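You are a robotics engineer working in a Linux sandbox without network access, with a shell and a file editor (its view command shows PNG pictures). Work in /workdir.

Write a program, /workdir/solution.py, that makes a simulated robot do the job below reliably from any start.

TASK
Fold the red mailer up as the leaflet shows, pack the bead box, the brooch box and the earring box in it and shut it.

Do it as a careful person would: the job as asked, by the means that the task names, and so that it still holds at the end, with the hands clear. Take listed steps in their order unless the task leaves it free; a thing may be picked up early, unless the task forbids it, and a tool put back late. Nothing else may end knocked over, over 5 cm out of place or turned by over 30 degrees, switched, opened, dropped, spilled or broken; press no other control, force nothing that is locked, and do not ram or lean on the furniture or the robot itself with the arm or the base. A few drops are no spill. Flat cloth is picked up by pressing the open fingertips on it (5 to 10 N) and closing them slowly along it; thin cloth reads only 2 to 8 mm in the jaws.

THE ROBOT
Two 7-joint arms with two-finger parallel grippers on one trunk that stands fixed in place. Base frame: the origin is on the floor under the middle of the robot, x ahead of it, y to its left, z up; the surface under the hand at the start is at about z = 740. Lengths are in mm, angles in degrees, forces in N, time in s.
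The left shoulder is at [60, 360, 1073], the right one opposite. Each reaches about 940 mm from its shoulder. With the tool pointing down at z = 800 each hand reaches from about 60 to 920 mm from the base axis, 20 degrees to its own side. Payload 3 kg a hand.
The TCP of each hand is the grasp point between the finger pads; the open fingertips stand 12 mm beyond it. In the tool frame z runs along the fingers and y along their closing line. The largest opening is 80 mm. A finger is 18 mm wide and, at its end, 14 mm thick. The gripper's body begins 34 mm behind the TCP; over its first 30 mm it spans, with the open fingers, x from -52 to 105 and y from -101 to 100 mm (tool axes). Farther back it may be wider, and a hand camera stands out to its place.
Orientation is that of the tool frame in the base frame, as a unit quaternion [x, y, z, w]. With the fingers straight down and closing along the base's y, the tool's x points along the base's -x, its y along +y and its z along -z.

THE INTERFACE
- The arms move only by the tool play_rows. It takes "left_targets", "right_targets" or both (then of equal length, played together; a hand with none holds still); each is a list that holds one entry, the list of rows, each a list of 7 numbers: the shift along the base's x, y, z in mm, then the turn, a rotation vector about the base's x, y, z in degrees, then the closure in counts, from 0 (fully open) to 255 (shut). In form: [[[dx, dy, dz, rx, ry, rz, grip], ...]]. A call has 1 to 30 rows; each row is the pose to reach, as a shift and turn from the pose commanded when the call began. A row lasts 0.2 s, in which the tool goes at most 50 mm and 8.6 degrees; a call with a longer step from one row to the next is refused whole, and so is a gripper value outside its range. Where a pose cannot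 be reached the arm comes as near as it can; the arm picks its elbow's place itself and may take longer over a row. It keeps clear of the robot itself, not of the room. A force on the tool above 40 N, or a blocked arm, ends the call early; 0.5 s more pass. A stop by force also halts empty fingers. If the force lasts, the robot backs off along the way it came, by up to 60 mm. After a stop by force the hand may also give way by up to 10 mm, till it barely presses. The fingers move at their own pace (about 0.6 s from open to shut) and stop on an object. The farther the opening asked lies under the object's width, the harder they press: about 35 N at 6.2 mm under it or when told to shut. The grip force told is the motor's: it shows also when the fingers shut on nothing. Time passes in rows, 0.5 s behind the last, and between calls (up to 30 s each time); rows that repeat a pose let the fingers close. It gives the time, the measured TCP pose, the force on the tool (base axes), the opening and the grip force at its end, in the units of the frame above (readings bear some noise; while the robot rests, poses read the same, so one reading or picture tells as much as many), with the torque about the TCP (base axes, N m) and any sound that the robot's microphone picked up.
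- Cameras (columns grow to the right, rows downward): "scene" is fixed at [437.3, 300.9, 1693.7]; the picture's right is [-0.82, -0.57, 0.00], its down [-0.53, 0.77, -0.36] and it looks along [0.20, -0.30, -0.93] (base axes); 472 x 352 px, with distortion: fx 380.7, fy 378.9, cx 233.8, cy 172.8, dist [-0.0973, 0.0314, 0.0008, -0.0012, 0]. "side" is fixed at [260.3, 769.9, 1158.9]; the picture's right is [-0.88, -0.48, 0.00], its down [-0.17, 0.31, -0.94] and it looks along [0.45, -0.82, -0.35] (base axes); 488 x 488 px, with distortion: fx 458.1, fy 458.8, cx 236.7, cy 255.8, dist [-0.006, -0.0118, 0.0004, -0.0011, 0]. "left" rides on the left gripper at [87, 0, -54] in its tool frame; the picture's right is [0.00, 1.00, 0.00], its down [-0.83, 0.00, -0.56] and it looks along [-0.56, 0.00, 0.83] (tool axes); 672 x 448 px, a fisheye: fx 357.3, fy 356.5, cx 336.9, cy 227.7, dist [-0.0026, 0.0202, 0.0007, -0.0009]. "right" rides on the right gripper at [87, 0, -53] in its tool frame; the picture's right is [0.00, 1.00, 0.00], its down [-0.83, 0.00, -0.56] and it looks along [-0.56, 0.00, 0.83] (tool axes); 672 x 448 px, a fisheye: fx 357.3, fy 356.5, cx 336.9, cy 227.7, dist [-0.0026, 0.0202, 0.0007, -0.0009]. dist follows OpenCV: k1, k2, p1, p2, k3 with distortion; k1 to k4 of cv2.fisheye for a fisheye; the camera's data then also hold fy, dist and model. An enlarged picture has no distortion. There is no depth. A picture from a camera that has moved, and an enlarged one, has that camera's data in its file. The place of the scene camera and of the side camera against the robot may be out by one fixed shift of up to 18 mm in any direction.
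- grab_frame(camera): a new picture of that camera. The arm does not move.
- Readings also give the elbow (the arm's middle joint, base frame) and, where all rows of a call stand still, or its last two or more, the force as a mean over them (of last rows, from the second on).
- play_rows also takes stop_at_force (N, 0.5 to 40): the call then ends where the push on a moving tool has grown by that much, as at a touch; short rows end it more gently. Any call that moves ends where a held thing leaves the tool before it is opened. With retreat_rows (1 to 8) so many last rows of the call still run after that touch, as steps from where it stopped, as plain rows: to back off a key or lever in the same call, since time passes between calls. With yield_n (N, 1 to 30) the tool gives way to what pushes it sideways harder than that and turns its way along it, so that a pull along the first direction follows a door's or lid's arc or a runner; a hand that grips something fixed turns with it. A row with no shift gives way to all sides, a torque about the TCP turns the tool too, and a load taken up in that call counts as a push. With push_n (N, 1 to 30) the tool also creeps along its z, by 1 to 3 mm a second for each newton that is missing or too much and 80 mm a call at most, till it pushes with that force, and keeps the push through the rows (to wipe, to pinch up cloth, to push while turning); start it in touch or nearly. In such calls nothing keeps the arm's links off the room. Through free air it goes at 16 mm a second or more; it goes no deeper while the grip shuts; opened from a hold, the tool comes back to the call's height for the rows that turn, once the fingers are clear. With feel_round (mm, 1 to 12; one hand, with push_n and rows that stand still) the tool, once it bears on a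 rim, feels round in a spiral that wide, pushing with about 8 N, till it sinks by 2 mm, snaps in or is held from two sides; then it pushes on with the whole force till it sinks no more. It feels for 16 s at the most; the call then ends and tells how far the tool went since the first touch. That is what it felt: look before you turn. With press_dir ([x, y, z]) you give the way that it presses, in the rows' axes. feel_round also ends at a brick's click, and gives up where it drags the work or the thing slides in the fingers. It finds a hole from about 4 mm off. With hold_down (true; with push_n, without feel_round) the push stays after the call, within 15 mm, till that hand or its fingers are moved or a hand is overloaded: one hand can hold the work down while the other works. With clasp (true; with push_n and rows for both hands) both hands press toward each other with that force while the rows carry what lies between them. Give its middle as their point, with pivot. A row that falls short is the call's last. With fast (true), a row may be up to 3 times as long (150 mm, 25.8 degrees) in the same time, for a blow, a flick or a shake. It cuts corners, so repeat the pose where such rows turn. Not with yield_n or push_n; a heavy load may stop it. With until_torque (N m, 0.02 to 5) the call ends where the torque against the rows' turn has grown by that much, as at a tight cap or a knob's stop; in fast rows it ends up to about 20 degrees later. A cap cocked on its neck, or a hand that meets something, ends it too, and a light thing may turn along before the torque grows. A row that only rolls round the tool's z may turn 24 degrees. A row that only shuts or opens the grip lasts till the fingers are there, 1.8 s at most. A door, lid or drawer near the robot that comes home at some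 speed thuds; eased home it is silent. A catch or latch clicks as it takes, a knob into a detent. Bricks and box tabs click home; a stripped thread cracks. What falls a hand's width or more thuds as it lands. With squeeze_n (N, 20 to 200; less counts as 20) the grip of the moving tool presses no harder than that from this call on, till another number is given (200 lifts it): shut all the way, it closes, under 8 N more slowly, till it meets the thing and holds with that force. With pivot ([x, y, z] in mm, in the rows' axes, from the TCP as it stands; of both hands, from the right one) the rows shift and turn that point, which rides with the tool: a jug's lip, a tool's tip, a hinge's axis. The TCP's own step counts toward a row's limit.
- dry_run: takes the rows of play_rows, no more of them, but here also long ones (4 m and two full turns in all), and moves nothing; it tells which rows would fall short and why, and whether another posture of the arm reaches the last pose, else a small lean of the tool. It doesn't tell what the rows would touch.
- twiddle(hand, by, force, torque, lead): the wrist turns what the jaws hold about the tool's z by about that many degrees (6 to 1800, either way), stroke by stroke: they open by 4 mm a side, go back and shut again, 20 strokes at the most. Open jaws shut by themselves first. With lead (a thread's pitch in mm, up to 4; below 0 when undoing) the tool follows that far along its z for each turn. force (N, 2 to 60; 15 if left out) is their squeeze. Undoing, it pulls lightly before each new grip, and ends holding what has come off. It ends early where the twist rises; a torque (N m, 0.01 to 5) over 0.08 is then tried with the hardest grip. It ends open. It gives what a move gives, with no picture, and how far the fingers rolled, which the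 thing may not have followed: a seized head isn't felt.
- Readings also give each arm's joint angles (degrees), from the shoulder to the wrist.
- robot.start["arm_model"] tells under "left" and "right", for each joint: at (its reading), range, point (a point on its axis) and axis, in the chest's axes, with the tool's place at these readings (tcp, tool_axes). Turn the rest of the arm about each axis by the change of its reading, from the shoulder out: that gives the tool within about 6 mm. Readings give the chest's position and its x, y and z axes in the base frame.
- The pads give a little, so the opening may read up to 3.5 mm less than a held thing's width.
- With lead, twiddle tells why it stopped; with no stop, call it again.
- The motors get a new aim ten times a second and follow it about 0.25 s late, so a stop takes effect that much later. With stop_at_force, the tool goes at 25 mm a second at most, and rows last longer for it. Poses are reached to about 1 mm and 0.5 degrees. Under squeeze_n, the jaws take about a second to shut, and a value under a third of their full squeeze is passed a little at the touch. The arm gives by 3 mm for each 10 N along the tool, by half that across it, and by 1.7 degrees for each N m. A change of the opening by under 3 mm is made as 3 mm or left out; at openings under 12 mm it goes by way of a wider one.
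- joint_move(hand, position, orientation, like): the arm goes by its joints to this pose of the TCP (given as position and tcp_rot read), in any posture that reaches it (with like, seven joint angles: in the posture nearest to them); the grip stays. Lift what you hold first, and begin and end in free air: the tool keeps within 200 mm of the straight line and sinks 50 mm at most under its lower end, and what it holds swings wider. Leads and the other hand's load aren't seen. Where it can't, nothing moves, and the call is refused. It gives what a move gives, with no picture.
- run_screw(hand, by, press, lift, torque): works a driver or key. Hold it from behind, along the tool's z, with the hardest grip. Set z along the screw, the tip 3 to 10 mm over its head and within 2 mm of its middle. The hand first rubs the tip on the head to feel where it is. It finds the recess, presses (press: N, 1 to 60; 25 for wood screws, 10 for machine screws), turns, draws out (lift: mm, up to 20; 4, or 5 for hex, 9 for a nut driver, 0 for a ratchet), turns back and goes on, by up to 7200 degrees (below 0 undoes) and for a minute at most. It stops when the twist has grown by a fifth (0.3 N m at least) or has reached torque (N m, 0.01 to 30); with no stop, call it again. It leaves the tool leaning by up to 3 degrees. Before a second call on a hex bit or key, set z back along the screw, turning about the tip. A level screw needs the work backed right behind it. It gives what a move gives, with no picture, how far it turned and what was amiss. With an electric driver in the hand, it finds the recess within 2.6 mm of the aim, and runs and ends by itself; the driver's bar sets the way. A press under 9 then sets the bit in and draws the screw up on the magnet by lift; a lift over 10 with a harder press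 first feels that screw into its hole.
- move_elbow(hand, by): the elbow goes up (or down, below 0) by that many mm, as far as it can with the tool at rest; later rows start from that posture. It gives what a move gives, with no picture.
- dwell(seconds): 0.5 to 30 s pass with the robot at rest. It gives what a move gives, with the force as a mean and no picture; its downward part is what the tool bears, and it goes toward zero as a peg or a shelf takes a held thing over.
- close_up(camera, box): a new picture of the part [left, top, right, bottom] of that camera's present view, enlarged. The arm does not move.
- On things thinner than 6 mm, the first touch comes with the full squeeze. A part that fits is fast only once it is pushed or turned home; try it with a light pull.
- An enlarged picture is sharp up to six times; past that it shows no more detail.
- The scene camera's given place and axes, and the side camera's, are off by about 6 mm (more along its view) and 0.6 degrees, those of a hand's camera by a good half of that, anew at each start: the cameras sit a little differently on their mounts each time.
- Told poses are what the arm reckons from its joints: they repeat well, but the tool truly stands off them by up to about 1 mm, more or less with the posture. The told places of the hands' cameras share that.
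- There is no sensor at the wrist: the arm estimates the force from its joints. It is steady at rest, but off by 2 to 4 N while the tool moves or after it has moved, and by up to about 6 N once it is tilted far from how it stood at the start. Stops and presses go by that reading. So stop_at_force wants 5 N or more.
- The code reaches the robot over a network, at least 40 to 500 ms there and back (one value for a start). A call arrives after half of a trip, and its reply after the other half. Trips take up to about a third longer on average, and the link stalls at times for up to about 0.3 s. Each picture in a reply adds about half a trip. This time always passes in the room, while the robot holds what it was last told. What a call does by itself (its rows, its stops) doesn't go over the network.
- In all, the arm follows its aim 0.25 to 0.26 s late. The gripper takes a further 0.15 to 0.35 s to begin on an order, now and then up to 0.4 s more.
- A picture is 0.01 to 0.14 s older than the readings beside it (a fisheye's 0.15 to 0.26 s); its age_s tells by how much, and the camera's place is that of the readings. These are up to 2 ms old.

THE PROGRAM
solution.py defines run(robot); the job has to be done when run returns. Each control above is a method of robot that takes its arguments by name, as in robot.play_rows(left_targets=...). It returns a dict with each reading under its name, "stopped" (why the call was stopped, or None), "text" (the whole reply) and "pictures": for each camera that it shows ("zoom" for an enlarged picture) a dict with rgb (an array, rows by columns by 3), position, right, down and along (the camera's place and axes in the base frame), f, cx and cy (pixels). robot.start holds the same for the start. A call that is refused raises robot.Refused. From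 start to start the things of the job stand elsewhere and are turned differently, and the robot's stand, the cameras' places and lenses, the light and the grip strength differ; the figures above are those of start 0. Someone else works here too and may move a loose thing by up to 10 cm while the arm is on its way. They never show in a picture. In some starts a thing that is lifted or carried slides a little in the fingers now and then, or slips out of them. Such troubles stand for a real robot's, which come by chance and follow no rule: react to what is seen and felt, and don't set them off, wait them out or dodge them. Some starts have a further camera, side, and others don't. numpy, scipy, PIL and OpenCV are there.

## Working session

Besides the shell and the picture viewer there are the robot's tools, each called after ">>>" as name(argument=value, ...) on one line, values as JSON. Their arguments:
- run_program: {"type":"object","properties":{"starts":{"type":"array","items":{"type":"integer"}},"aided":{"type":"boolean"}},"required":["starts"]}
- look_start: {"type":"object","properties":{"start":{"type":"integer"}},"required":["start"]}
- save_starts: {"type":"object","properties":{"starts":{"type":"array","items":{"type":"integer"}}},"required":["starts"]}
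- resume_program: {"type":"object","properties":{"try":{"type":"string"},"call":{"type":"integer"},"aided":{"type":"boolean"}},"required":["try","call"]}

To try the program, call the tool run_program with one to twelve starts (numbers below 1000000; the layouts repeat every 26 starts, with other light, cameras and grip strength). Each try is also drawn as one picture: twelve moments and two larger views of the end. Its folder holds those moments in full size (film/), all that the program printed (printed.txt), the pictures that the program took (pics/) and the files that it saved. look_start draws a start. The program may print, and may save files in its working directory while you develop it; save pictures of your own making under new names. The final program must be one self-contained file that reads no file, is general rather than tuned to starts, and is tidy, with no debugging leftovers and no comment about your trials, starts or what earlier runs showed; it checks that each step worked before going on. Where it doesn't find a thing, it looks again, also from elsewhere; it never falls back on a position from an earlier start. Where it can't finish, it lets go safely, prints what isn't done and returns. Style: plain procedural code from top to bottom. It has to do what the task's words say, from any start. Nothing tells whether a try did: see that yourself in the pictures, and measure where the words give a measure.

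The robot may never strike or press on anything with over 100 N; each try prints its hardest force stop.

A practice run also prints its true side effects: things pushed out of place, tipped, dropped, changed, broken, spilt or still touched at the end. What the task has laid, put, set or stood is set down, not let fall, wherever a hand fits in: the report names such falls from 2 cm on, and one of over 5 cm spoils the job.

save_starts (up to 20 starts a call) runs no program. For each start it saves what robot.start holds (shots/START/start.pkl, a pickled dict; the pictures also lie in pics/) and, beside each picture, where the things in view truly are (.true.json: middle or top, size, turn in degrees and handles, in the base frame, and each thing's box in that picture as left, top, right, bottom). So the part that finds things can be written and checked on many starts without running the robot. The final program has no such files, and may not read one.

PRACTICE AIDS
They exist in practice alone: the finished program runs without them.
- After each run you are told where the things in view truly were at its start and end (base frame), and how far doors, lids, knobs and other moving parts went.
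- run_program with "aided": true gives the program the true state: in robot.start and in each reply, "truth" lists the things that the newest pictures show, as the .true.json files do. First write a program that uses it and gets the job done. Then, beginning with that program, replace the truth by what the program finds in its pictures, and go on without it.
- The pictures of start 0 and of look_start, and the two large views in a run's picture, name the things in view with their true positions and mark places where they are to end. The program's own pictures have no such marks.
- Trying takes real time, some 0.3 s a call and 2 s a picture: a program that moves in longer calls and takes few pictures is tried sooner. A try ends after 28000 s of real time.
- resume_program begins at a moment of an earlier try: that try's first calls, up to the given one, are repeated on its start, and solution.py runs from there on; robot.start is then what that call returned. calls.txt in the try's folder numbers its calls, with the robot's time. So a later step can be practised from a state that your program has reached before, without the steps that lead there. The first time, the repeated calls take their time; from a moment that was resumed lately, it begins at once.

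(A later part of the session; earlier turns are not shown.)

```bash
cd /workdir/runs; cat 033_start81/log.txt | cut -c1-230
```

```text
0 find_blank () c0 t0
  boxes ea:q1.00,2.5,0.2,-2 br:q1.00,1.1,0.6,-0 be:q0.91,1.2,-0.4,-0
  blank c20 t42 M0.4,0.8,0.1 
  z 740.4 at [ 574. -182.  -70.] work [ 565. -185.  -95.] mounts [-1.7, -2.1, -3.2, -0.0, -0.1, 0.0, -3.0, 1.4, 1.0, -0.4, 0.4, 0.5]
1 start_folding () c22 t42
  press right load 27 unl 2 n3 [50.5, 63.0, 7.6] F[4, -10, 26] w76.6 g0
  look l  c30 t66 M0.4,1.5,0.1 
       saw 0.92 err 0.4,0.3,-0.0 
  pry_front_up c42 t89 M-1.0,1.9,-0.3 F=38
  route [[570.0, -184.0, -82.0], [565.0, -185.0, -95.0]] spot None
  carry_to_workplace c51 t106 M-2.0,2.2,0.1 F=69
  carried [-34.8, -64.4, 40.1] F[0, -1, 0] w2.8 g24 [388.0, -131.2, 297.1] F[0, 0, 1] w76.9 g0
  look r  c55 t109 M-2.0,2.0,-0.1 F=69
       saw 0.93 err 0.0,-0.1,-0.1 
  press right load 20 unl 1 n2 [61.3, 153.5, 7.7] F[4, -8, 18] w77.2 g1
  raise_back c67 t146 M0.4,1.0,0.1 F=69 B=38
  look r B,F c74 t160 M0.3,2.3,-0.2 F=49
       saw 0.91 err -0.1,-0.3,-0.1 
2 stand_ends_up (1,) c74 t160
  press left load 28 unl -2 n2 [-181.0, 0.9, 7.9] F[-5, -11, 23] w76.3 g0
  look r  c81 t172 M0.3,1.1,-0.1 F=49 B=38
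       saw 0.91 err 0.3,-0.6,0.1 
  overfold_back c91 t206 M1.0,-2.9,-1.1 F=49 B=83
  look r B c95 t210 M1.0,-2.3,-0.9 F=49 B=83
       saw 0.90 err -0.1,-0.6,-0.2 
  overfold_front c103 t233 M-0.0,5.7,1.6 F=84 B=83
  look r F c107 t236 M0.1,5.7,1.7 F=84 B=83
       saw 0.91 err 0.1,0.1,-0.4 
  fold_ears c120 t280 M-0.2,-0.8,-0.4 Rfe=78 Rbe=79
  look r Rfe,Rbe c125 t288 M-0.3,-0.8,-0.1 F=75 B=73
       saw 0.90 err -0.2,-0.4,-0.0 
3 stand_ends_up (-1,) c128 t295
  press right load 28 unl 1 n2 [182.2, 0.6, 7.4] F[4, -8, 27] w77.5 g0
  look l  c135 t310 M0.2,0.4,0.4 F=75 B=73 Rfe=78 Rbe=79
       saw 0.94 err 0.3,-0.3,-0.3 
  fold_ears c148 t353 M-0.3,1.4,-0.5 Lfe=79 Lbe=78 Rfe=78 Rbe=79
  look l Lfe,Lbe c152 t360 M-0.6,1.4,0.0 F=76 B=77 Lfe=79 Rfe=78 Rbe=79
       saw 0.93 err 0.6,0.0,-0.1 
4 build_side_wall (1,) c155 t367
  look r  c158 t374 M-0.2,-0.5,-0.4 Lfe=79 Lbe=77 Rfe=78 Rbe=79
       saw 0.91 err -0.1,0.5,0.3 
  raise_flap c170 t407 M-1.4,0.4,-0.1 F=89 B=75 Lfe=79 Lbe=77 Ro=45
  look r Ro c174 t414 M-1.4,0.5,-0.0 F=89 B=75 Lfe=79 Lbe=77 Rfe=85 Rbe=79
       saw 0.87 err -0.2,0.5,-0.2 
  nudge_back_wall c177 t424 M0.2,-0.5,0.2 F=90 B=82 Lfe=79 Lbe=77 Rfe=85 Rbe=79
  roll_flap c189 t439 M-0.1,-0.6,-0.0 F=90 B=80 Lfe=79 Lbe=77 Rfe=89 Rbe=90 Ro=89 Rt=76 Ri=67
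    seat [70.6, -14.1, 27.0] F[2, -1, 3] w40.3 g1  
    seat [70.0, -13.9, 20.2] F[2, -6, 27] w40.6 g2  
    seat [70.6, -14.3, 26.8] F[1, 0, 0] w40.3 g2  
    seat [77.8, -14.0, 26.8] F[2, -1, 0] w25.4 g2  
  ! c195 t449 logged<astride stopped in row 3 (right hand): the held thing left the tool; the commanded pose is now the measured one
    seat [82.9, -14.0, 27.2] F[1, -1, 0] w15.2 g1  
    seat [86.4, -14.0, 27.4] F[-2, -2, 1] w9.3 g15  
    seat [85.1, -14.4, 27.3] F[-1, -1, 1] w13.6 g0  
    seat [84.6, -12.8, 20.9] F[1, -7, 24] w13.3 g0  
    seat [84.6, -12.7, 21.0] F[1, -7, 29] w11.8 g18  
    seat [85.1, -12.5, 21.4] F[0, -1, 2] w13.6 g1  
    seat [85.3, -12.6, 21.7] F[2, -1, 2] w9.0 g15  
    seat [85.0, -12.6, 21.8] F[1, -1, 2] w17.4 g1  
    seat [85.3, -12.7, 21.7] F[1, -1, 2] w9.0 g16  
    seat [84.8, -12.8, 21.8] F[0, -1, 2] w13.3 g0  
    seat [85.6, -13.7, 26.9] F[0, -1, 2] w13.6 g0  
    seat [70.8, -13.7, 26.6] F[2, -1, 2] w40.0 g1  
    seat [70.8, -12.9, 20.0] F[3, -7, 26] w41.2 g4  
    seat [70.9, -14.0, 26.9] F[3, -2, 0] w40.0 g1  
  ! c210 t474 logged<astride stopped in row 4 (right hand): the held thing left the tool; the commanded pose is now the measured one
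    seat [77.9, -13.9, 27.0] F[3, 0, 1] w23.6 g2  
    seat [83.0, -14.0, 27.0] F[0, 0, 1] w15.2 g0  
    seat [86.1, -13.9, 26.4] F[-3, -1, 2] w9.3 g16  
    seat [85.9, -13.9, 26.3] F[-1, 0, 1] w13.3 g1  
    seat [85.0, -13.2, 21.1] F[2, -9, 34] w13.0 g0  
    seat [84.3, -12.8, 21.2] F[2, -7, 33] w10.8 g12  
    seat [84.7, -12.5, 21.4] F[1, -1, 1] w13.3 g0  
    seat [85.0, -12.9, 21.3] F[1, -1, 1] w9.3 g16  
    seat [85.0, -12.9, 21.3] F[1, -1, 1] w17.1 g0  
    seat [85.1, -12.9, 21.3] F[1, -1, 1] w9.3 g9  
    seat [85.1, -12.9, 21.3] F[0, -1, 1] w13.3 g0  
    seat [85.6, -14.3, 26.9] F[0, -1, 2] w13.3 g0  
    seat [70.7, -14.5, 27.0] F[2, 0, 2] w39.4 g0  
  ! c224 t498 logged<astride heard: click
    seat [69.9, -13.2, 19.7] F[4, -8, 27] w40.0 g2 CLICK F=90 B=82 Rfe=90 Rbe=90 Ro=90 Rt=82 Ri=97
    seat [71.0, -14.4, 27.0] F[1, -1, 1] w39.4 g0 CLICK F=90 B=88 Rfe=89 Rbe=89 Ro=90 Rt=84 Ri=96
    seat [77.6, -14.1, 26.9] F[1, -1, 0] w26.0 g0 CLICK F=90 B=88 Rfe=89 Rbe=89 Ro=90 Rt=84 Ri=96
    seat [83.0, -14.5, 26.9] F[0, 0, 0] w14.9 g0 CLICK F=90 B=88 Rfe=89 Rbe=89 Ro=90 Rt=83 Ri=96
    seat [86.3, -14.1, 27.0] F[-2, 0, 1] w9.3 g15 CLICK F=90 B=88 Rfe=90 Rbe=89 Ro=90 Rt=83 Ri=97
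    seat [85.1, -14.2, 27.1] F[1, 0, 1] w12.4 g0 CLICK F=90 B=88 Rfe=89 Rbe=89 Ro=90 Rt=82 Ri=97
    seat [84.0, -13.0, 19.0] F[1, -9, 28] w12.4 g0 CLICK F=90 B=88 Rfe=90 Rbe=90 Ro=90 Rt=91 Ri=88
  seat c230 t508 M-0.1,-0.8,0.0 F=90 B=88 Lfe=79 Lbe=77 Rfe=90 Rbe=90 Ro=90 Rt=91 Ri=88
  look r Ro c239 t524 M0.2,-1.2,-0.1 Lfe=79 Lbe=77 Rfe=89 Rt=91
       saw 0.87 err -0.9,0.4,-0.1 Rt=85/91
5 build_side_wall (-1,) c239 t524
  look l  c242 t529 M0.5,-0.7,0.1 F=90 Lfe=79 Rfe=89 Rbe=89 Ro=90 Rt=91 Ri=88
       saw 0.93 err 0.2,0.6,0.1 Rt=85/91 Ri=95/88
  raise_flap c254 t561 M-0.1,1.2,-0.4 F=90 B=88 Rfe=89 Rbe=89 Ro=90 Rt=91 Ri=88
  look l Lo c258 t568 M0.1,1.3,-0.6 F=90 B=88 Lfe=86 Lbe=84 Rfe=89 Rbe=89 Ro=90 Rt=91 Ri=88
       saw 0.90 err 2.0,2.0,-0.2 Rt=85/91 Ri=95/88
  roll_flap c269 t588 M-1.9,-2.5,0.6 F=90 Lfe=90 Lbe=90 Lo=90 Lt=99 Li=41 Rfe=89 Rbe=89 Ro=90 Rt=91 Ri=88
    seat [-70.3, -14.0, 27.6] F[1, 1, 3] w39.7 g1  
    seat [-70.4, -13.5, 18.9] F[-3, -5, 19] w39.7 g1  
    seat [-71.1, -14.3, 26.6] F[1, -1, 0] w39.7 g1  
    seat [-78.1, -14.2, 26.9] F[0, 2, 0] w24.5 g3  
    seat [-81.8, -13.8, 28.4] F[4, -1, 1] w19.5 g20  
    seat [-84.6, -15.0, 28.7] F[7, -1, 2] w16.1 g18  
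    seat [-84.6, -14.7, 28.5] F[6, -1, 2] w15.8 g12  
    seat [-84.0, -12.6, 21.0] F[-2, -7, 29] w15.2 g10  
    seat [-84.0, -12.5, 20.9] F[-1, -5, 28] w14.9 g23  
    seat [-85.4, -12.2, 21.7] F[0, 0, -2] w13.3 g0  
    seat [-85.3, -11.7, 21.6] F[0, 1, -1] w9.3 g16  
    seat [-84.9, -12.6, 21.7] F[-1, 1, 1] w17.1 g0  
    seat [-85.4, -12.3, 21.9] F[0, 0, 0] w9.3 g16  
    seat [-84.6, -11.8, 21.5] F[0, -1, 1] w13.3 g0  
    seat [-85.6, -14.2, 26.8] F[1, 1, -2] w13.3 g0  
    seat [-71.3, -14.3, 26.8] F[0, 0, -1] w39.7 g0  
    seat [-70.3, -13.2, 21.2] F[-4, -8, 22] w40.0 g0  
    seat [-70.8, -14.5, 27.1] F[1, -1, 0] w39.7 g0  
    seat [-77.6, -14.6, 26.7] F[2, 1, 0] w26.0 g1  
    seat [-83.5, -14.6, 26.8] F[1, 1, 0] w14.9 g0  
    seat [-86.5, -14.1, 27.2] F[4, 0, 1] w9.3 g11  
    seat [-86.2, -14.1, 27.0] F[0, -1, 1] w13.3 g0  
  ! c293 t628 logged<astride heard: click
    seat [-84.2, -13.3, 19.1] F[-5, -9, 26] w13.3 g0 CLICK F=90 Lfe=90 Lbe=90 Lo=90 Lt=92 Li=88
  seat c293 t628 M-1.6,-2.7,0.5 F=90 Lfe=90 Lbe=90 Lo=90 Lt=92 Li=88 Rfe=89 Rbe=89 Ro=90 Rt=91 Ri=89
  look l Lo c302 t644 M-2.5,-2.0,0.7 Lfe=89 Lt=92 Rfe=89 Rbe=89 Ro=90 Rt=91 Ri=89
       saw 0.91 err 0.5,0.2,0.1 Lt=85/92 Rt=85/91 Ri=95/89
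6 pack_box ('bead box',) c302 t644
  boxes ea:q1.00,2.9,0.4,-1 br:q0.89,1.5,0.4,0 be:q0.97,1.5,-0.3,-0
  boxes ea:q1.00,3.5,1.3,-0 br:q0.88,1.8,0.7,0 be:q0.86,1.3,-0.6,-0
  set_box_in c316 t674 M-3.1,-1.0,-0.5 F=90 B=89 Lfe=89 Lbe=89 Lo=90 Lt=92 Li=88 Rt=91
  area 2736.0 be:[-46.9, -4.0, 10.6]y90 ea:[-466.8, 80.5, 13.6]y45 br:[-407.2, 29.3, 13.6]y49 M-3.0,-0.9,-0.1 Lfe=89 Lbe=89 Lo=90 Lt=92 Li=88 Rfe=89 Ro=90 Rt=91 Ri=89
7 pack_box ('brooch box',) c320 t678
  boxes ea:q1.00,1.6,-0.4,-1 br:q0.94,1.2,0.1,-0
  boxes ea:q1.00,2.0,0.6,-1 br:q0.97,1.1,0.3,0
  set_box_in c334 t707 M0.1,-1.3,0.1 F=90 B=89 Lt=92 Rfe=89 Rbe=89 Ro=90 Rt=91 Ri=89
  area 5697.0 be:[-44.9, -4.8, 10.6]y90 ea:[-466.8, 80.5, 13.6]y45 br:[40.7, -6.1, 10.6]y-0 M0.0,-1.2,-0.1 Lfe=89 Lbe=89 Lo=90 Lt=92 Li=88 Rfe=89 Ro=90 Rt=91 Ri=89
8 pack_box ('earring box',) c338 t712
  boxes ea:q1.00,1.2,-0.8,-0
  boxes ea:q1.00,13.5,7.4,0
  boxes ea:q1.00,1.2,-0.8,0
  boxes ea:q1.00,1.3,-0.9,1
  set_box_in c356 t746 M-0.0,-1.2,0.1 F=90 B=89 Lfe=89 Lbe=89 Lo=90 Lt=92 Li=88 Rt=91
  area 7929.0 be:[-44.9, -4.8, 10.6]y90 ea:[-5.8, -3.8, 10.6]y90 br:[40.7, -6.1, 10.6]y-0 M0.0,-1.2,-0.1 Lfe=89 Lbe=89 Lo=90 Lt=92 Li=88 Rfe=89 Ro=90 Rt=91 Ri=89
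9 shut_mailer () c360 t751
  look l  c363 t754 M0.1,-1.1,-0.1 Lfe=89 Lt=92 Rfe=89 Rbe=89 Ro=90 Rt=91 Ri=89
       saw 0.91 err 0.0,0.4,0.0 Lt=85/92 Rt=85/91 Ri=95/89
  look l  c370 t769 M-0.1,-0.3,0.2 F=90 B=89 Lfe=89 Li=88 Rfe=89 Rbe=89 Ro=90 Rt=91 Ri=89
       saw 0.86 err 0.6,0.7,0.1 Li=95/88 Rt=85/91 Ri=95/89
  crease_tuck c378 t794 M-0.9,-0.1,-0.6 F=90 B=90 tuck=44 Rfe=89 Rbe=89 Ro=90 Rt=90 Ri=89
  fold_wing c385 t819 M-0.9,-0.3,-0.1 F=90 B=90 Lbe=89 Lt=91 Lw=95 Rfe=89 Rbe=89 Ro=90 Rt=90 Ri=90
  look l tuck,Lw c389 t826 M-0.6,-0.3,0.1 F=90 B=90 Lfe=89 Li=88 Rfe=89 Rbe=89 Ro=90 Rt=90 Ri=90
       saw 0.86 err 1.2,0.7,-0.2 Li=95/88 Rt=85/90 Ri=95/90
  press left load 24 unl -2 n3 [-80.7, 1.1, 74.2] F[-2, -6, 18] w56.1 g0
  look r lid c401 t852 M-1.3,-0.6,0.0 F=90 B=90 tuck=44 Lfe=90 Lbe=90 Lo=90 Lt=94 Li=85 Lw=95 Rt=90
       saw 0.80 err -1.0,0.4,-0.2 Lt=85/94 Li=95/85 Lw=100/95 Rt=85/90
  fold_wing c407 t882 M1.0,-0.1,0.3 F=90 B=90 Lfe=90 Lbe=90 Lo=90 Lt=94 Li=85 Lw=95 Rt=89 Rw=98
  look r Rw c412 t890 M1.0,-0.1,0.3 F=90 B=90 tuck=44 Lfe=90 Lbe=90 Lo=90 Lt=95 Li=85 Lw=95 Rw=98
       saw 0.77 err -0.4,0.2,-0.2 Lt=85/95 Li=95/85 Lw=105/95 Rw=94/98
  lead_tuck_in c428 t918 M0.5,-0.2,-0.1 F=89 lid=81 tuck=97 Lfe=89 Lo=90 Lt=95 Li=84 Lw=95 Rfe=89 Rt=88 Rw=97
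  press_lid_home c433 t926 M0.5,-0.2,-0.1 F=89 lid=89 tuck=91 Lfe=89 Lbe=90 Lo=90 Lt=95 Li=84 Lw=95 Rt=88 Rw=97
  look r lid c438 t936 M0.5,-0.2,-0.1 Lfe=89 Lbe=90 Lo=90 Lt=95 Li=84 Lw=95 Rfe=89 Ro=90 Rt=88 Rw=97
       saw 0.85 err -0.8,0.8,0.1 Lt=85/95 Li=95/84 Lw=105/95 Rw=94/97
  end c439 t940 M0.8,-0.8,-0.1 Lfe=89 Lo=90 Lt=95 Li=84 Lw=95 Rfe=89 Rbe=90 Ro=90 Rt=88 Ri=91 Rw=97
cpu 43
```

```bash
cd /workdir/runs; sed -n '/^4 build/,$p' 033_start91/log.txt | cut -c1-200
```

```text
4 build_side_wall (1,) c159 t396
  look r  c162 t403 M0.2,0.9,-0.3 Lfe=81 Lbe=77 Rfe=78 Rbe=79
       saw 0.91 err 0.2,-0.8,0.4 
  raise_flap c174 t438 M-2.3,1.8,0.1 F=90 B=75 Lfe=81 Lbe=77 Ro=46
  look r Ro c178 t445 M-2.3,1.7,0.1 F=90 B=75 Lfe=81 Lbe=77 Rfe=85 Rbe=79
       saw 0.89 err -0.1,-0.3,-0.2 Rfe=81/85
  nudge_back_wall c181 t455 M0.1,0.3,0.2 F=90 B=84 Lfe=81 Lbe=77 Rfe=85 Rbe=79
  roll_flap c193 t474 M0.2,-0.3,0.1 F=90 B=81 Lfe=81 Lbe=77 Rfe=90 Rbe=90 Ro=90 Rt=68 Ri=75
    seat [70.3, -14.4, 27.5] F[-4, 0, 4] w39.4 g1  
    seat [69.6, -13.3, 20.8] F[0, -7, 28] w40.0 g2  
    seat [69.8, -14.6, 26.8] F[2, -1, -2] w39.7 g2  
    seat [77.0, -14.1, 28.0] F[1, -1, 3] w25.9 g1  
    seat [82.3, -13.6, 27.6] F[-1, -3, 2] w14.6 g4  
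    seat [86.0, -14.4, 28.2] F[-4, -3, 1] w9.2 g15  
    seat [84.8, -14.6, 27.1] F[-1, -3, 0] w13.2 g1  
    seat [84.5, -13.2, 21.6] F[-1, -11, 23] w13.2 g0  
    seat [84.5, -12.9, 21.7] F[0, -9, 23] w10.5 g16  
    seat [84.6, -13.2, 22.1] F[0, -1, 0] w13.5 g1  
    seat [84.9, -13.2, 22.1] F[1, -2, 1] w9.2 g10  
    seat [84.4, -13.4, 22.2] F[-2, -1, 2] w17.3 g1  
    seat [84.7, -13.4, 22.2] F[0, -1, 0] w9.2 g10  
    seat [84.4, -13.4, 22.3] F[-2, -2, 0] w13.5 g1  
    seat [84.8, -14.2, 27.2] F[0, -2, -1] w13.5 g1  
    seat [70.4, -14.4, 27.2] F[2, -3, 0] w39.7 g1  
    seat [70.2, -13.6, 20.7] F[1, -10, 26] w40.8 g5  
  ! c212 t510 logged<astride stopped in row 6 (right hand): the held thing left the tool; the commanded pose is now the measured one
    seat [71.1, -14.1, 26.9] F[2, -3, 0] w39.7 g1  
    seat [77.5, -13.9, 27.0] F[0, -2, 1] w25.9 g1  
    seat [82.7, -13.8, 26.8] F[-2, 0, 1] w15.1 g0  
    seat [86.1, -14.2, 27.0] F[-4, 0, 0] w9.2 g13  
    seat [85.9, -14.3, 26.7] F[-2, 0, -1] w13.2 g1  
    seat [84.8, -12.9, 21.2] F[0, -11, 31] w13.2 g0  
    seat [84.0, -12.6, 21.5] F[-1, -12, 31] w10.3 g16  
    seat [84.1, -11.8, 22.0] F[-1, -1, 0] w13.2 g0  
    seat [84.3, -11.8, 21.9] F[-1, 0, 0] w9.2 g11  
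    seat [83.9, -11.9, 22.1] F[-2, -1, 2] w17.3 g1  
    seat [84.2, -11.8, 22.0] F[0, 0, 2] w9.2 g9  
    seat [83.8, -12.0, 22.1] F[-2, -1, 1] w13.5 g1  
    seat [85.5, -14.2, 26.6] F[-1, 0, 0] w13.5 g1  
    seat [70.7, -14.2, 27.2] F[2, 1, 1] w39.7 g1  
    seat [70.1, -13.5, 20.8] F[2, -8, 26] w40.8 g6  
  ! c228 t538 logged<astride stopped in row 6 (right hand): the held thing left the tool; the commanded pose is now the measured one
    seat [70.8, -14.4, 26.4] F[0, 0, -1] w39.7 g1  
    seat [77.0, -13.9, 26.5] F[-1, -2, 0] w26.2 g0  
    seat [82.9, -13.7, 26.9] F[-2, -4, 0] w15.4 g1  
    seat [85.9, -14.2, 26.3] F[-4, -2, -1] w9.2 g9  
    seat [85.7, -14.2, 26.3] F[-2, 0, -1] w13.5 g1  
    seat [84.8, -13.1, 21.4] F[0, -13, 33] w13.2 g0  
    seat [83.5, -12.4, 21.7] F[0, -10, 33] w10.3 g15  
    seat [83.9, -11.7, 22.1] F[1, -3, 3] w13.2 g0  
    seat [84.1, -11.7, 22.2] F[1, -2, 2] w9.2 g10  
    seat [83.9, -11.8, 22.3] F[-1, -2, 2] w17.3 g1  
    seat [84.2, -11.6, 22.0] F[1, -2, 5] w9.2 g10  
    seat [83.8, -11.8, 22.1] F[-1, -2, 3] w13.5 g1  
    seat [85.3, -14.1, 27.0] F[-1, -1, -1] w13.5 g1  
  seat c241 t561 M0.1,0.3,0.1 F=90 B=81 Lfe=81 Lbe=77 Rfe=90 Rbe=90 Ro=90 Rt=68 Ri=109
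  look r Ro c250 t578 M0.1,0.2,-0.3 Lfe=81 Lbe=77 Rfe=81 Rt=44 Ri=66
       saw 0.91 err -0.3,0.7,0.5 Ri=54/66
  TROUBLE the right wall did not lock
  trouble c250 t578 M0.3,-0.7,-0.5 Lfe=81 Lbe=77 Rfe=81 Rt=44 Ri=66
  recover
  look lr F,B,lid,tuck c263 t604 M0.3,0.0,-0.5 Rfe=81 Ro=50 Rt=44 Ri=66
       saw 0.93 err -0.3,-0.6,0.6 Rfe=76/81 Ri=54/66
  look r  c266 t610 M0.3,0.2,-0.1 F=84 B=80 Rfe=81 Rbe=79 Ro=50 Rt=44 Ri=66
       saw 0.91 err 0.2,0.2,0.2 Rfe=77/81 Rbe=85/79 Ri=54/66
  nudge_back_wall c274 t634 M-0.3,1.3,-0.4 F=89 B=82 Lfe=80 Lbe=77 Rfe=85 Ri=66
  roll_flap c283 t649 M-0.3,1.0,-0.2 F=90 B=78 Lfe=80 Lbe=77 Rfe=89 Rbe=89 Ro=88 Rt=58 Ri=86
    seat [71.3, -14.4, 28.1] F[-2, -1, 2] w39.2 g0  
    seat [70.4, -13.5, 21.4] F[-1, -7, 26] w39.4 g1  
    seat [71.0, -14.3, 28.2] F[1, -1, 1] w39.2 g0  
    seat [77.5, -14.2, 28.3] F[-2, 0, 0] w27.0 g0  
    seat [83.2, -14.5, 27.8] F[-5, 0, 1] w15.4 g1  
    seat [85.9, -14.7, 27.6] F[-8, -1, 1] w9.2 g10  
    seat [85.7, -14.7, 27.6] F[-5, 0, 1] w13.2 g1  
    seat [85.4, -13.4, 21.9] F[1, -9, 27] w13.2 g0  
    seat [84.3, -13.1, 21.7] F[-2, -9, 25] w9.2 g12  
    seat [84.1, -13.2, 22.1] F[0, 0, 2] w13.2 g0  
    seat [84.2, -13.2, 22.1] F[0, -1, 0] w9.2 g10  
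    seat [83.9, -13.2, 22.2] F[-1, -1, -1] w17.3 g1  
    seat [84.1, -13.2, 22.1] F[0, -1, -1] w9.2 g10  
    seat [83.6, -13.2, 22.5] F[-1, -2, -1] w13.2 g1  
    seat [85.7, -14.5, 27.4] F[-2, -3, -1] w13.5 g1  
    seat [71.1, -14.6, 28.3] F[2, 0, 1] w39.4 g0  
    seat [70.4, -13.6, 21.2] F[-3, -11, 28] w40.5 g4  
  ! c302 t682 logged<astride stopped in row 5 (right hand): the held thing left the tool; the commanded pose is now the measured one
    seat [70.8, -14.2, 27.0] F[0, -2, -2] w39.7 g1  
    seat [77.3, -13.8, 27.1] F[0, -2, 1] w25.1 g1  
    seat [82.6, -13.6, 27.1] F[-3, -2, 1] w15.4 g1  
    seat [85.4, -13.5, 26.7] F[-4, -3, 0] w9.2 g10  
    seat [85.2, -13.5, 26.7] F[0, -2, 0] w13.2 g1  
    seat [84.9, -12.6, 21.6] F[0, -10, 30] w13.2 g0  
    seat [83.9, -12.1, 21.6] F[-2, -7, 31] w10.0 g15  
    seat [83.7, -11.7, 22.0] F[-2, -1, 2] w13.2 g1  
    seat [84.0, -11.7, 22.0] F[0, 0, 2] w9.2 g10  
    seat [83.7, -12.1, 22.3] F[-2, 0, 2] w17.3 g1  
    seat [84.0, -12.1, 22.2] F[0, 0, 3] w9.2 g10  
    seat [83.6, -12.2, 22.3] F[-1, -1, 3] w13.5 g1  
    seat [84.9, -13.4, 27.1] F[-1, -2, 0] w13.5 g0  
    seat [71.0, -14.1, 27.2] F[0, -1, 0] w39.7 g1  
    seat [70.0, -13.1, 21.0] F[3, -8, 27] w40.8 g5  
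  ! c318 t709 logged<astride stopped in row 6 (right hand): the held thing left the tool; the commanded pose is now the measured one
    seat [70.8, -14.1, 26.9] F[0, -2, 0] w39.7 g1  
    seat [77.3, -14.0, 26.6] F[-3, -2, 2] w26.2 g0  
    seat [82.3, -14.1, 26.7] F[-2, 0, 2] w15.1 g0  
    seat [85.4, -14.4, 27.1] F[-5, -2, -1] w9.2 g11  
    seat [85.2, -14.4, 26.8] F[-3, -3, -2] w13.2 g1  
    seat [84.4, -13.0, 21.5] F[-1, -11, 31] w13.2 g0  
    seat [83.7, -12.3, 21.7] F[-1, -10, 31] w10.0 g14  
    seat [84.0, -12.0, 22.2] F[-1, -1, 2] w13.2 g0  
    seat [84.0, -12.3, 22.2] F[-1, -1, 1] w9.2 g11  
    seat [83.7, -12.3, 22.4] F[-3, 0, 1] w17.3 g0  
    seat [83.9, -12.3, 22.0] F[-1, -1, 3] w9.2 g10  
    seat [83.6, -12.3, 22.3] F[-3, -1, 1] w13.2 g1  
    seat [85.5, -14.1, 27.0] F[-1, -1, -1] w13.5 g0  
  seat c331 t732 M-0.1,1.1,-0.3 F=89 B=81 Lfe=80 Lbe=77 Rfe=90 Rbe=90 Ro=90 Rt=68 Ri=110
  look r Ro c340 t747 M-0.3,1.5,-0.7 Lfe=80 Lbe=77 Rfe=81 Rt=43 Ri=69
       saw 0.91 err 0.2,-0.0,0.6 Lfe=76/80 Rfe=76/81 Rt=47/43 Ri=54/69
  TROUBLE the right wall did not lock
  trouble c340 t747 M-0.2,0.0,-0.6 Lfe=80 Lbe=77 Rfe=81 Rt=43 Ri=69
  recover
  look lr F,B,lid,tuck c353 t772 M-0.1,0.2,-0.6 Rfe=81 Ro=50 Rt=43 Ri=69
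       saw 0.91 err -0.0,-0.7,0.6 Rfe=76/81 Rt=47/43 Ri=54/69
  look r  c356 t778 M0.0,0.4,-0.3 F=84 B=80 Rfe=81 Rbe=79 Ro=50 Rt=43 Ri=69
       saw 0.91 err 0.1,-0.4,0.4 Rfe=77/81 Rbe=89/79 Rt=47/43 Ri=54/69
  nudge_back_wall c364 t801 M-1.4,1.4,0.4 F=90 B=82 Lfe=80 Lbe=77 Rfe=86 Ri=69
  roll_flap c373 t816 M-1.3,0.3,0.2 F=90 B=78 Lfe=80 Lbe=77 Rfe=89 Rbe=89 Ro=88 Rt=57 Ri=88
    seat [69.6, -13.7, 27.5] F[1, -1, 3] w40.0 g0  
    seat [69.0, -13.3, 21.1] F[-1, -12, 29] w40.5 g4  
  ! c377 t822 logged<astride stopped in row 6 (right hand): the held thing left the tool; the commanded pose is now the measured one
    seat [70.5, -13.5, 26.6] F[0, 0, -1] w40.0 g1  
    seat [77.4, -13.8, 26.6] F[-1, -3, 1] w25.9 g0  
    seat [82.4, -13.8, 26.5] F[-3, -2, 1] w15.4 g1  
    seat [85.7, -14.5, 26.5] F[-4, -2, 1] w9.2 g10  
    seat [84.7, -14.0, 26.3] F[0, -1, 2] w13.2 g1  
    seat [84.6, -13.0, 22.4] F[0, -10, 26] w13.2 g0  
    seat [83.5, -12.6, 22.3] F[-2, -11, 25] w9.2 g11  
    seat [83.4, -12.4, 22.6] F[-1, -3, 5] w13.2 g0  
    seat [83.2, -12.4, 22.6] F[-1, -3, 5] w9.2 g11  
    seat [83.3, -12.3, 22.6] F[0, -3, 5] w17.3 g1  
    seat [83.2, -12.3, 22.5] F[-1, -3, 5] w9.2 g11  
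    seat [83.2, -12.3, 22.5] F[-1, -3, 5] w13.2 g1  
    seat [85.3, -14.1, 26.9] F[-2, -2, -2] w13.2 g1  
    seat [70.3, -13.9, 27.0] F[-1, -3, 2] w39.7 g0  
    seat [69.5, -13.2, 20.7] F[0, -8, 27] w40.2 g3  
  ! c393 t849 logged<astride stopped in row 5 (right hand): the held thing left the tool; the commanded pose is now the measured one
    seat [70.1, -13.8, 26.6] F[1, -2, 1] w39.7 g0  
    seat [77.5, -13.9, 26.8] F[-1, -2, 2] w26.5 g1  
    seat [83.1, -13.9, 26.6] F[-1, 0, 1] w15.4 g0  
    seat [85.5, -14.4, 26.9] F[-7, -1, 1] w9.2 g9  
    seat [85.4, -14.4, 26.6] F[-2, 0, 1] w13.2 g0  
    seat [84.4, -12.8, 21.8] F[2, -11, 33] w13.2 g0  
    seat [83.6, -12.1, 21.5] F[-3, -12, 32] w9.2 g12  
    seat [83.3, -11.6, 22.2] F[-1, -2, 3] w13.2 g0  
    seat [83.4, -11.7, 22.2] F[0, -3, 1] w9.2 g10  
    seat [83.1, -11.7, 22.4] F[-2, -3, 1] w17.3 g0  
    seat [83.4, -11.7, 22.2] F[0, -3, 3] w9.2 g10  
    seat [83.1, -11.8, 22.3] F[-3, -2, 2] w13.5 g1  
    seat [84.9, -14.3, 26.7] F[0, -1, -1] w13.5 g1  
    seat [70.4, -14.1, 26.5] F[-2, -1, 1] w40.0 g0  
    seat [69.4, -13.5, 21.1] F[-1, -11, 26] w40.5 g3  
  ! c409 t877 logged<astride stopped in row 6 (right hand): the held thing left the tool; the commanded pose is now the measured one
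    seat [70.0, -13.9, 26.9] F[-2, 1, 0] w40.0 g0  
    seat [77.7, -13.9, 26.9] F[-3, -3, 1] w23.5 g1  
    seat [82.9, -13.9, 26.3] F[-2, -1, 0] w14.9 g1  
    seat [85.4, -14.4, 26.5] F[-7, -3, -1] w8.9 g26  
    seat [85.1, -13.5, 26.3] F[-2, -4, -1] w13.2 g1  
  ! c415 t886 logged<astride heard: click
    seat [84.2, -12.9, 20.3] F[0, -10, 30] w13.0 g0 CLICK F=90 B=82 Rfe=90 Rbe=89 Ro=90 Rt=81 Ri=98
  seat c415 t886 M-1.2,0.8,0.3 F=90 B=82 Lfe=80 Lbe=77 Rfe=90 Rbe=89 Ro=90 Rt=82 Ri=97
  look r Ro c424 t901 M-1.1,0.7,0.4 Lfe=80 Lbe=77 Rfe=89 Rt=83
       saw 0.90 err 0.5,-0.6,0.1 Lfe=76/80
5 build_side_wall (-1,) c424 t901
  look l  c427 t906 M-0.7,0.2,-0.1 F=90 Lfe=80 Rfe=89 Rbe=89 Ro=90 Rt=83 Ri=96
       saw 0.93 err -0.1,-0.1,0.2 Lfe=77/80
  raise_flap c439 t939 M0.9,0.9,-0.2 F=90 B=88 Rfe=89 Rbe=89 Ro=90 Rt=83 Ri=96
  look l Lo c443 t946 M0.9,0.6,-0.1 F=90 B=88 Lfe=86 Lbe=84 Rfe=89 Rbe=89 Ro=90 Rt=83 Ri=96
       saw 0.90 err -0.5,-0.1,0.4 Lfe=81/86
  roll_flap c454 t969 M0.7,-0.0,-0.4 F=90 Lfe=90 Lbe=90 Lo=90 Lt=99 Li=41 Rfe=89 Rbe=89 Ro=90 Rt=83 Ri=96
    seat [-70.2, -14.1, 27.3] F[-1, -2, 3] w40.2 g1  
    seat [-70.0, -13.1, 18.9] F[-3, -6, 18] w40.2 g1  
    seat [-70.5, -14.4, 26.2] F[-2, -1, 2] w40.2 g1  
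    seat [-77.2, -14.5, 27.3] F[0, 1, 1] w25.9 g2  
    seat [-81.8, -14.0, 28.4] F[2, 1, 3] w18.9 g20  
    seat [-86.0, -14.4, 29.2] F[2, 1, 6] w9.7 g13  
    seat [-85.6, -14.1, 26.8] F[-1, 1, 2] w12.7 g0  
    seat [-83.6, -12.8, 21.1] F[-5, -8, 24] w12.7 g0  
    seat [-83.9, -12.6, 21.2] F[-6, -10, 25] w10.0 g23  
    seat [-84.7, -12.8, 21.2] F[-1, 0, 0] w13.2 g0  
    seat [-84.9, -12.8, 21.2] F[-2, 1, 0] w9.5 g12  
    seat [-84.9, -12.8, 21.2] F[-1, 1, 0] w17.3 g0  
    seat [-85.0, -12.7, 21.2] F[-2, 0, 0] w9.5 g11  
    seat [-84.7, -13.0, 21.2] F[-2, 1, 0] w12.4 g0  
  ! c470 t996 logged<astride heard: click
    seat [-85.4, -14.4, 26.9] F[-2, 1, 0] w12.4 g0 CLICK F=90 Lfe=89 Lbe=89 Lo=90 Lt=90 Li=90
    seat [-70.5, -14.4, 26.8] F[-2, -2, -1] w40.2 g0 CLICK F=90 Lfe=89 Lbe=89 Lo=90 Lt=89 Li=90
    seat [-69.5, -13.2, 19.0] F[-4, -6, 16] w40.2 g0 CLICK F=90 Lfe=90 Lbe=90 Lo=90 Lt=90 Li=89
    seat [-70.2, -13.9, 26.7] F[0, -1, 0] w40.2 g0 CLICK F=90 Lfe=89 Lbe=89 Lo=90 Lt=90 Li=89
    seat [-77.4, -14.3, 26.7] F[0, 0, 0] w26.2 g0 CLICK F=90 Lfe=89 Lbe=89 Lo=90 Lt=90 Li=90
    seat [-83.2, -14.3, 26.9] F[-1, 1, 2] w15.4 g0 CLICK F=90 Lfe=89 Lbe=89 Lo=90 Lt=90 Li=90
    seat [-86.5, -14.8, 27.0] F[1, 0, 1] w9.5 g12 CLICK F=90 Lfe=90 Lbe=89 Lo=90 Lt=90 Li=90
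    seat [-85.4, -14.3, 27.1] F[-1, 1, 1] w12.4 g0 CLICK F=90 Lfe=89 Lbe=89 Lo=90 Lt=89 Li=90
    seat [-83.7, -12.8, 18.8] F[-6, -9, 28] w12.4 g0 CLICK F=90 Lfe=90 Lbe=90 Lo=90 Lt=92 Li=88
  seat c478 t1012 M1.2,0.3,-0.3 F=90 Lfe=90 Lbe=90 Lo=90 Lt=92 Li=88 Rfe=89 Rbe=89 Ro=90 Rt=83 Ri=97
  look l Lo c487 t1028 M0.7,0.2,-0.5 Lfe=89 Lt=92 Rfe=89 Rbe=89 Ro=90 Rt=83 Ri=97
       saw 0.91 err -0.4,-0.3,0.3 Lt=85/92
6 pack_box ('bead box',) c487 t1028
  boxes be:q0.95,1.1,0.8,-0 br:q1.00,0.9,0.7,-0
  boxes be:q1.00,0.1,1.9,-1
  boxes be:q0.92,-1.0,-0.6,0
GUARD
  end c508 t1081 M0.5,0.2,-0.3 Lfe=89 Lbe=89 Lo=90 Lt=92 Li=88 Rfe=89 Ro=90 Rt=83
cpu 37
```

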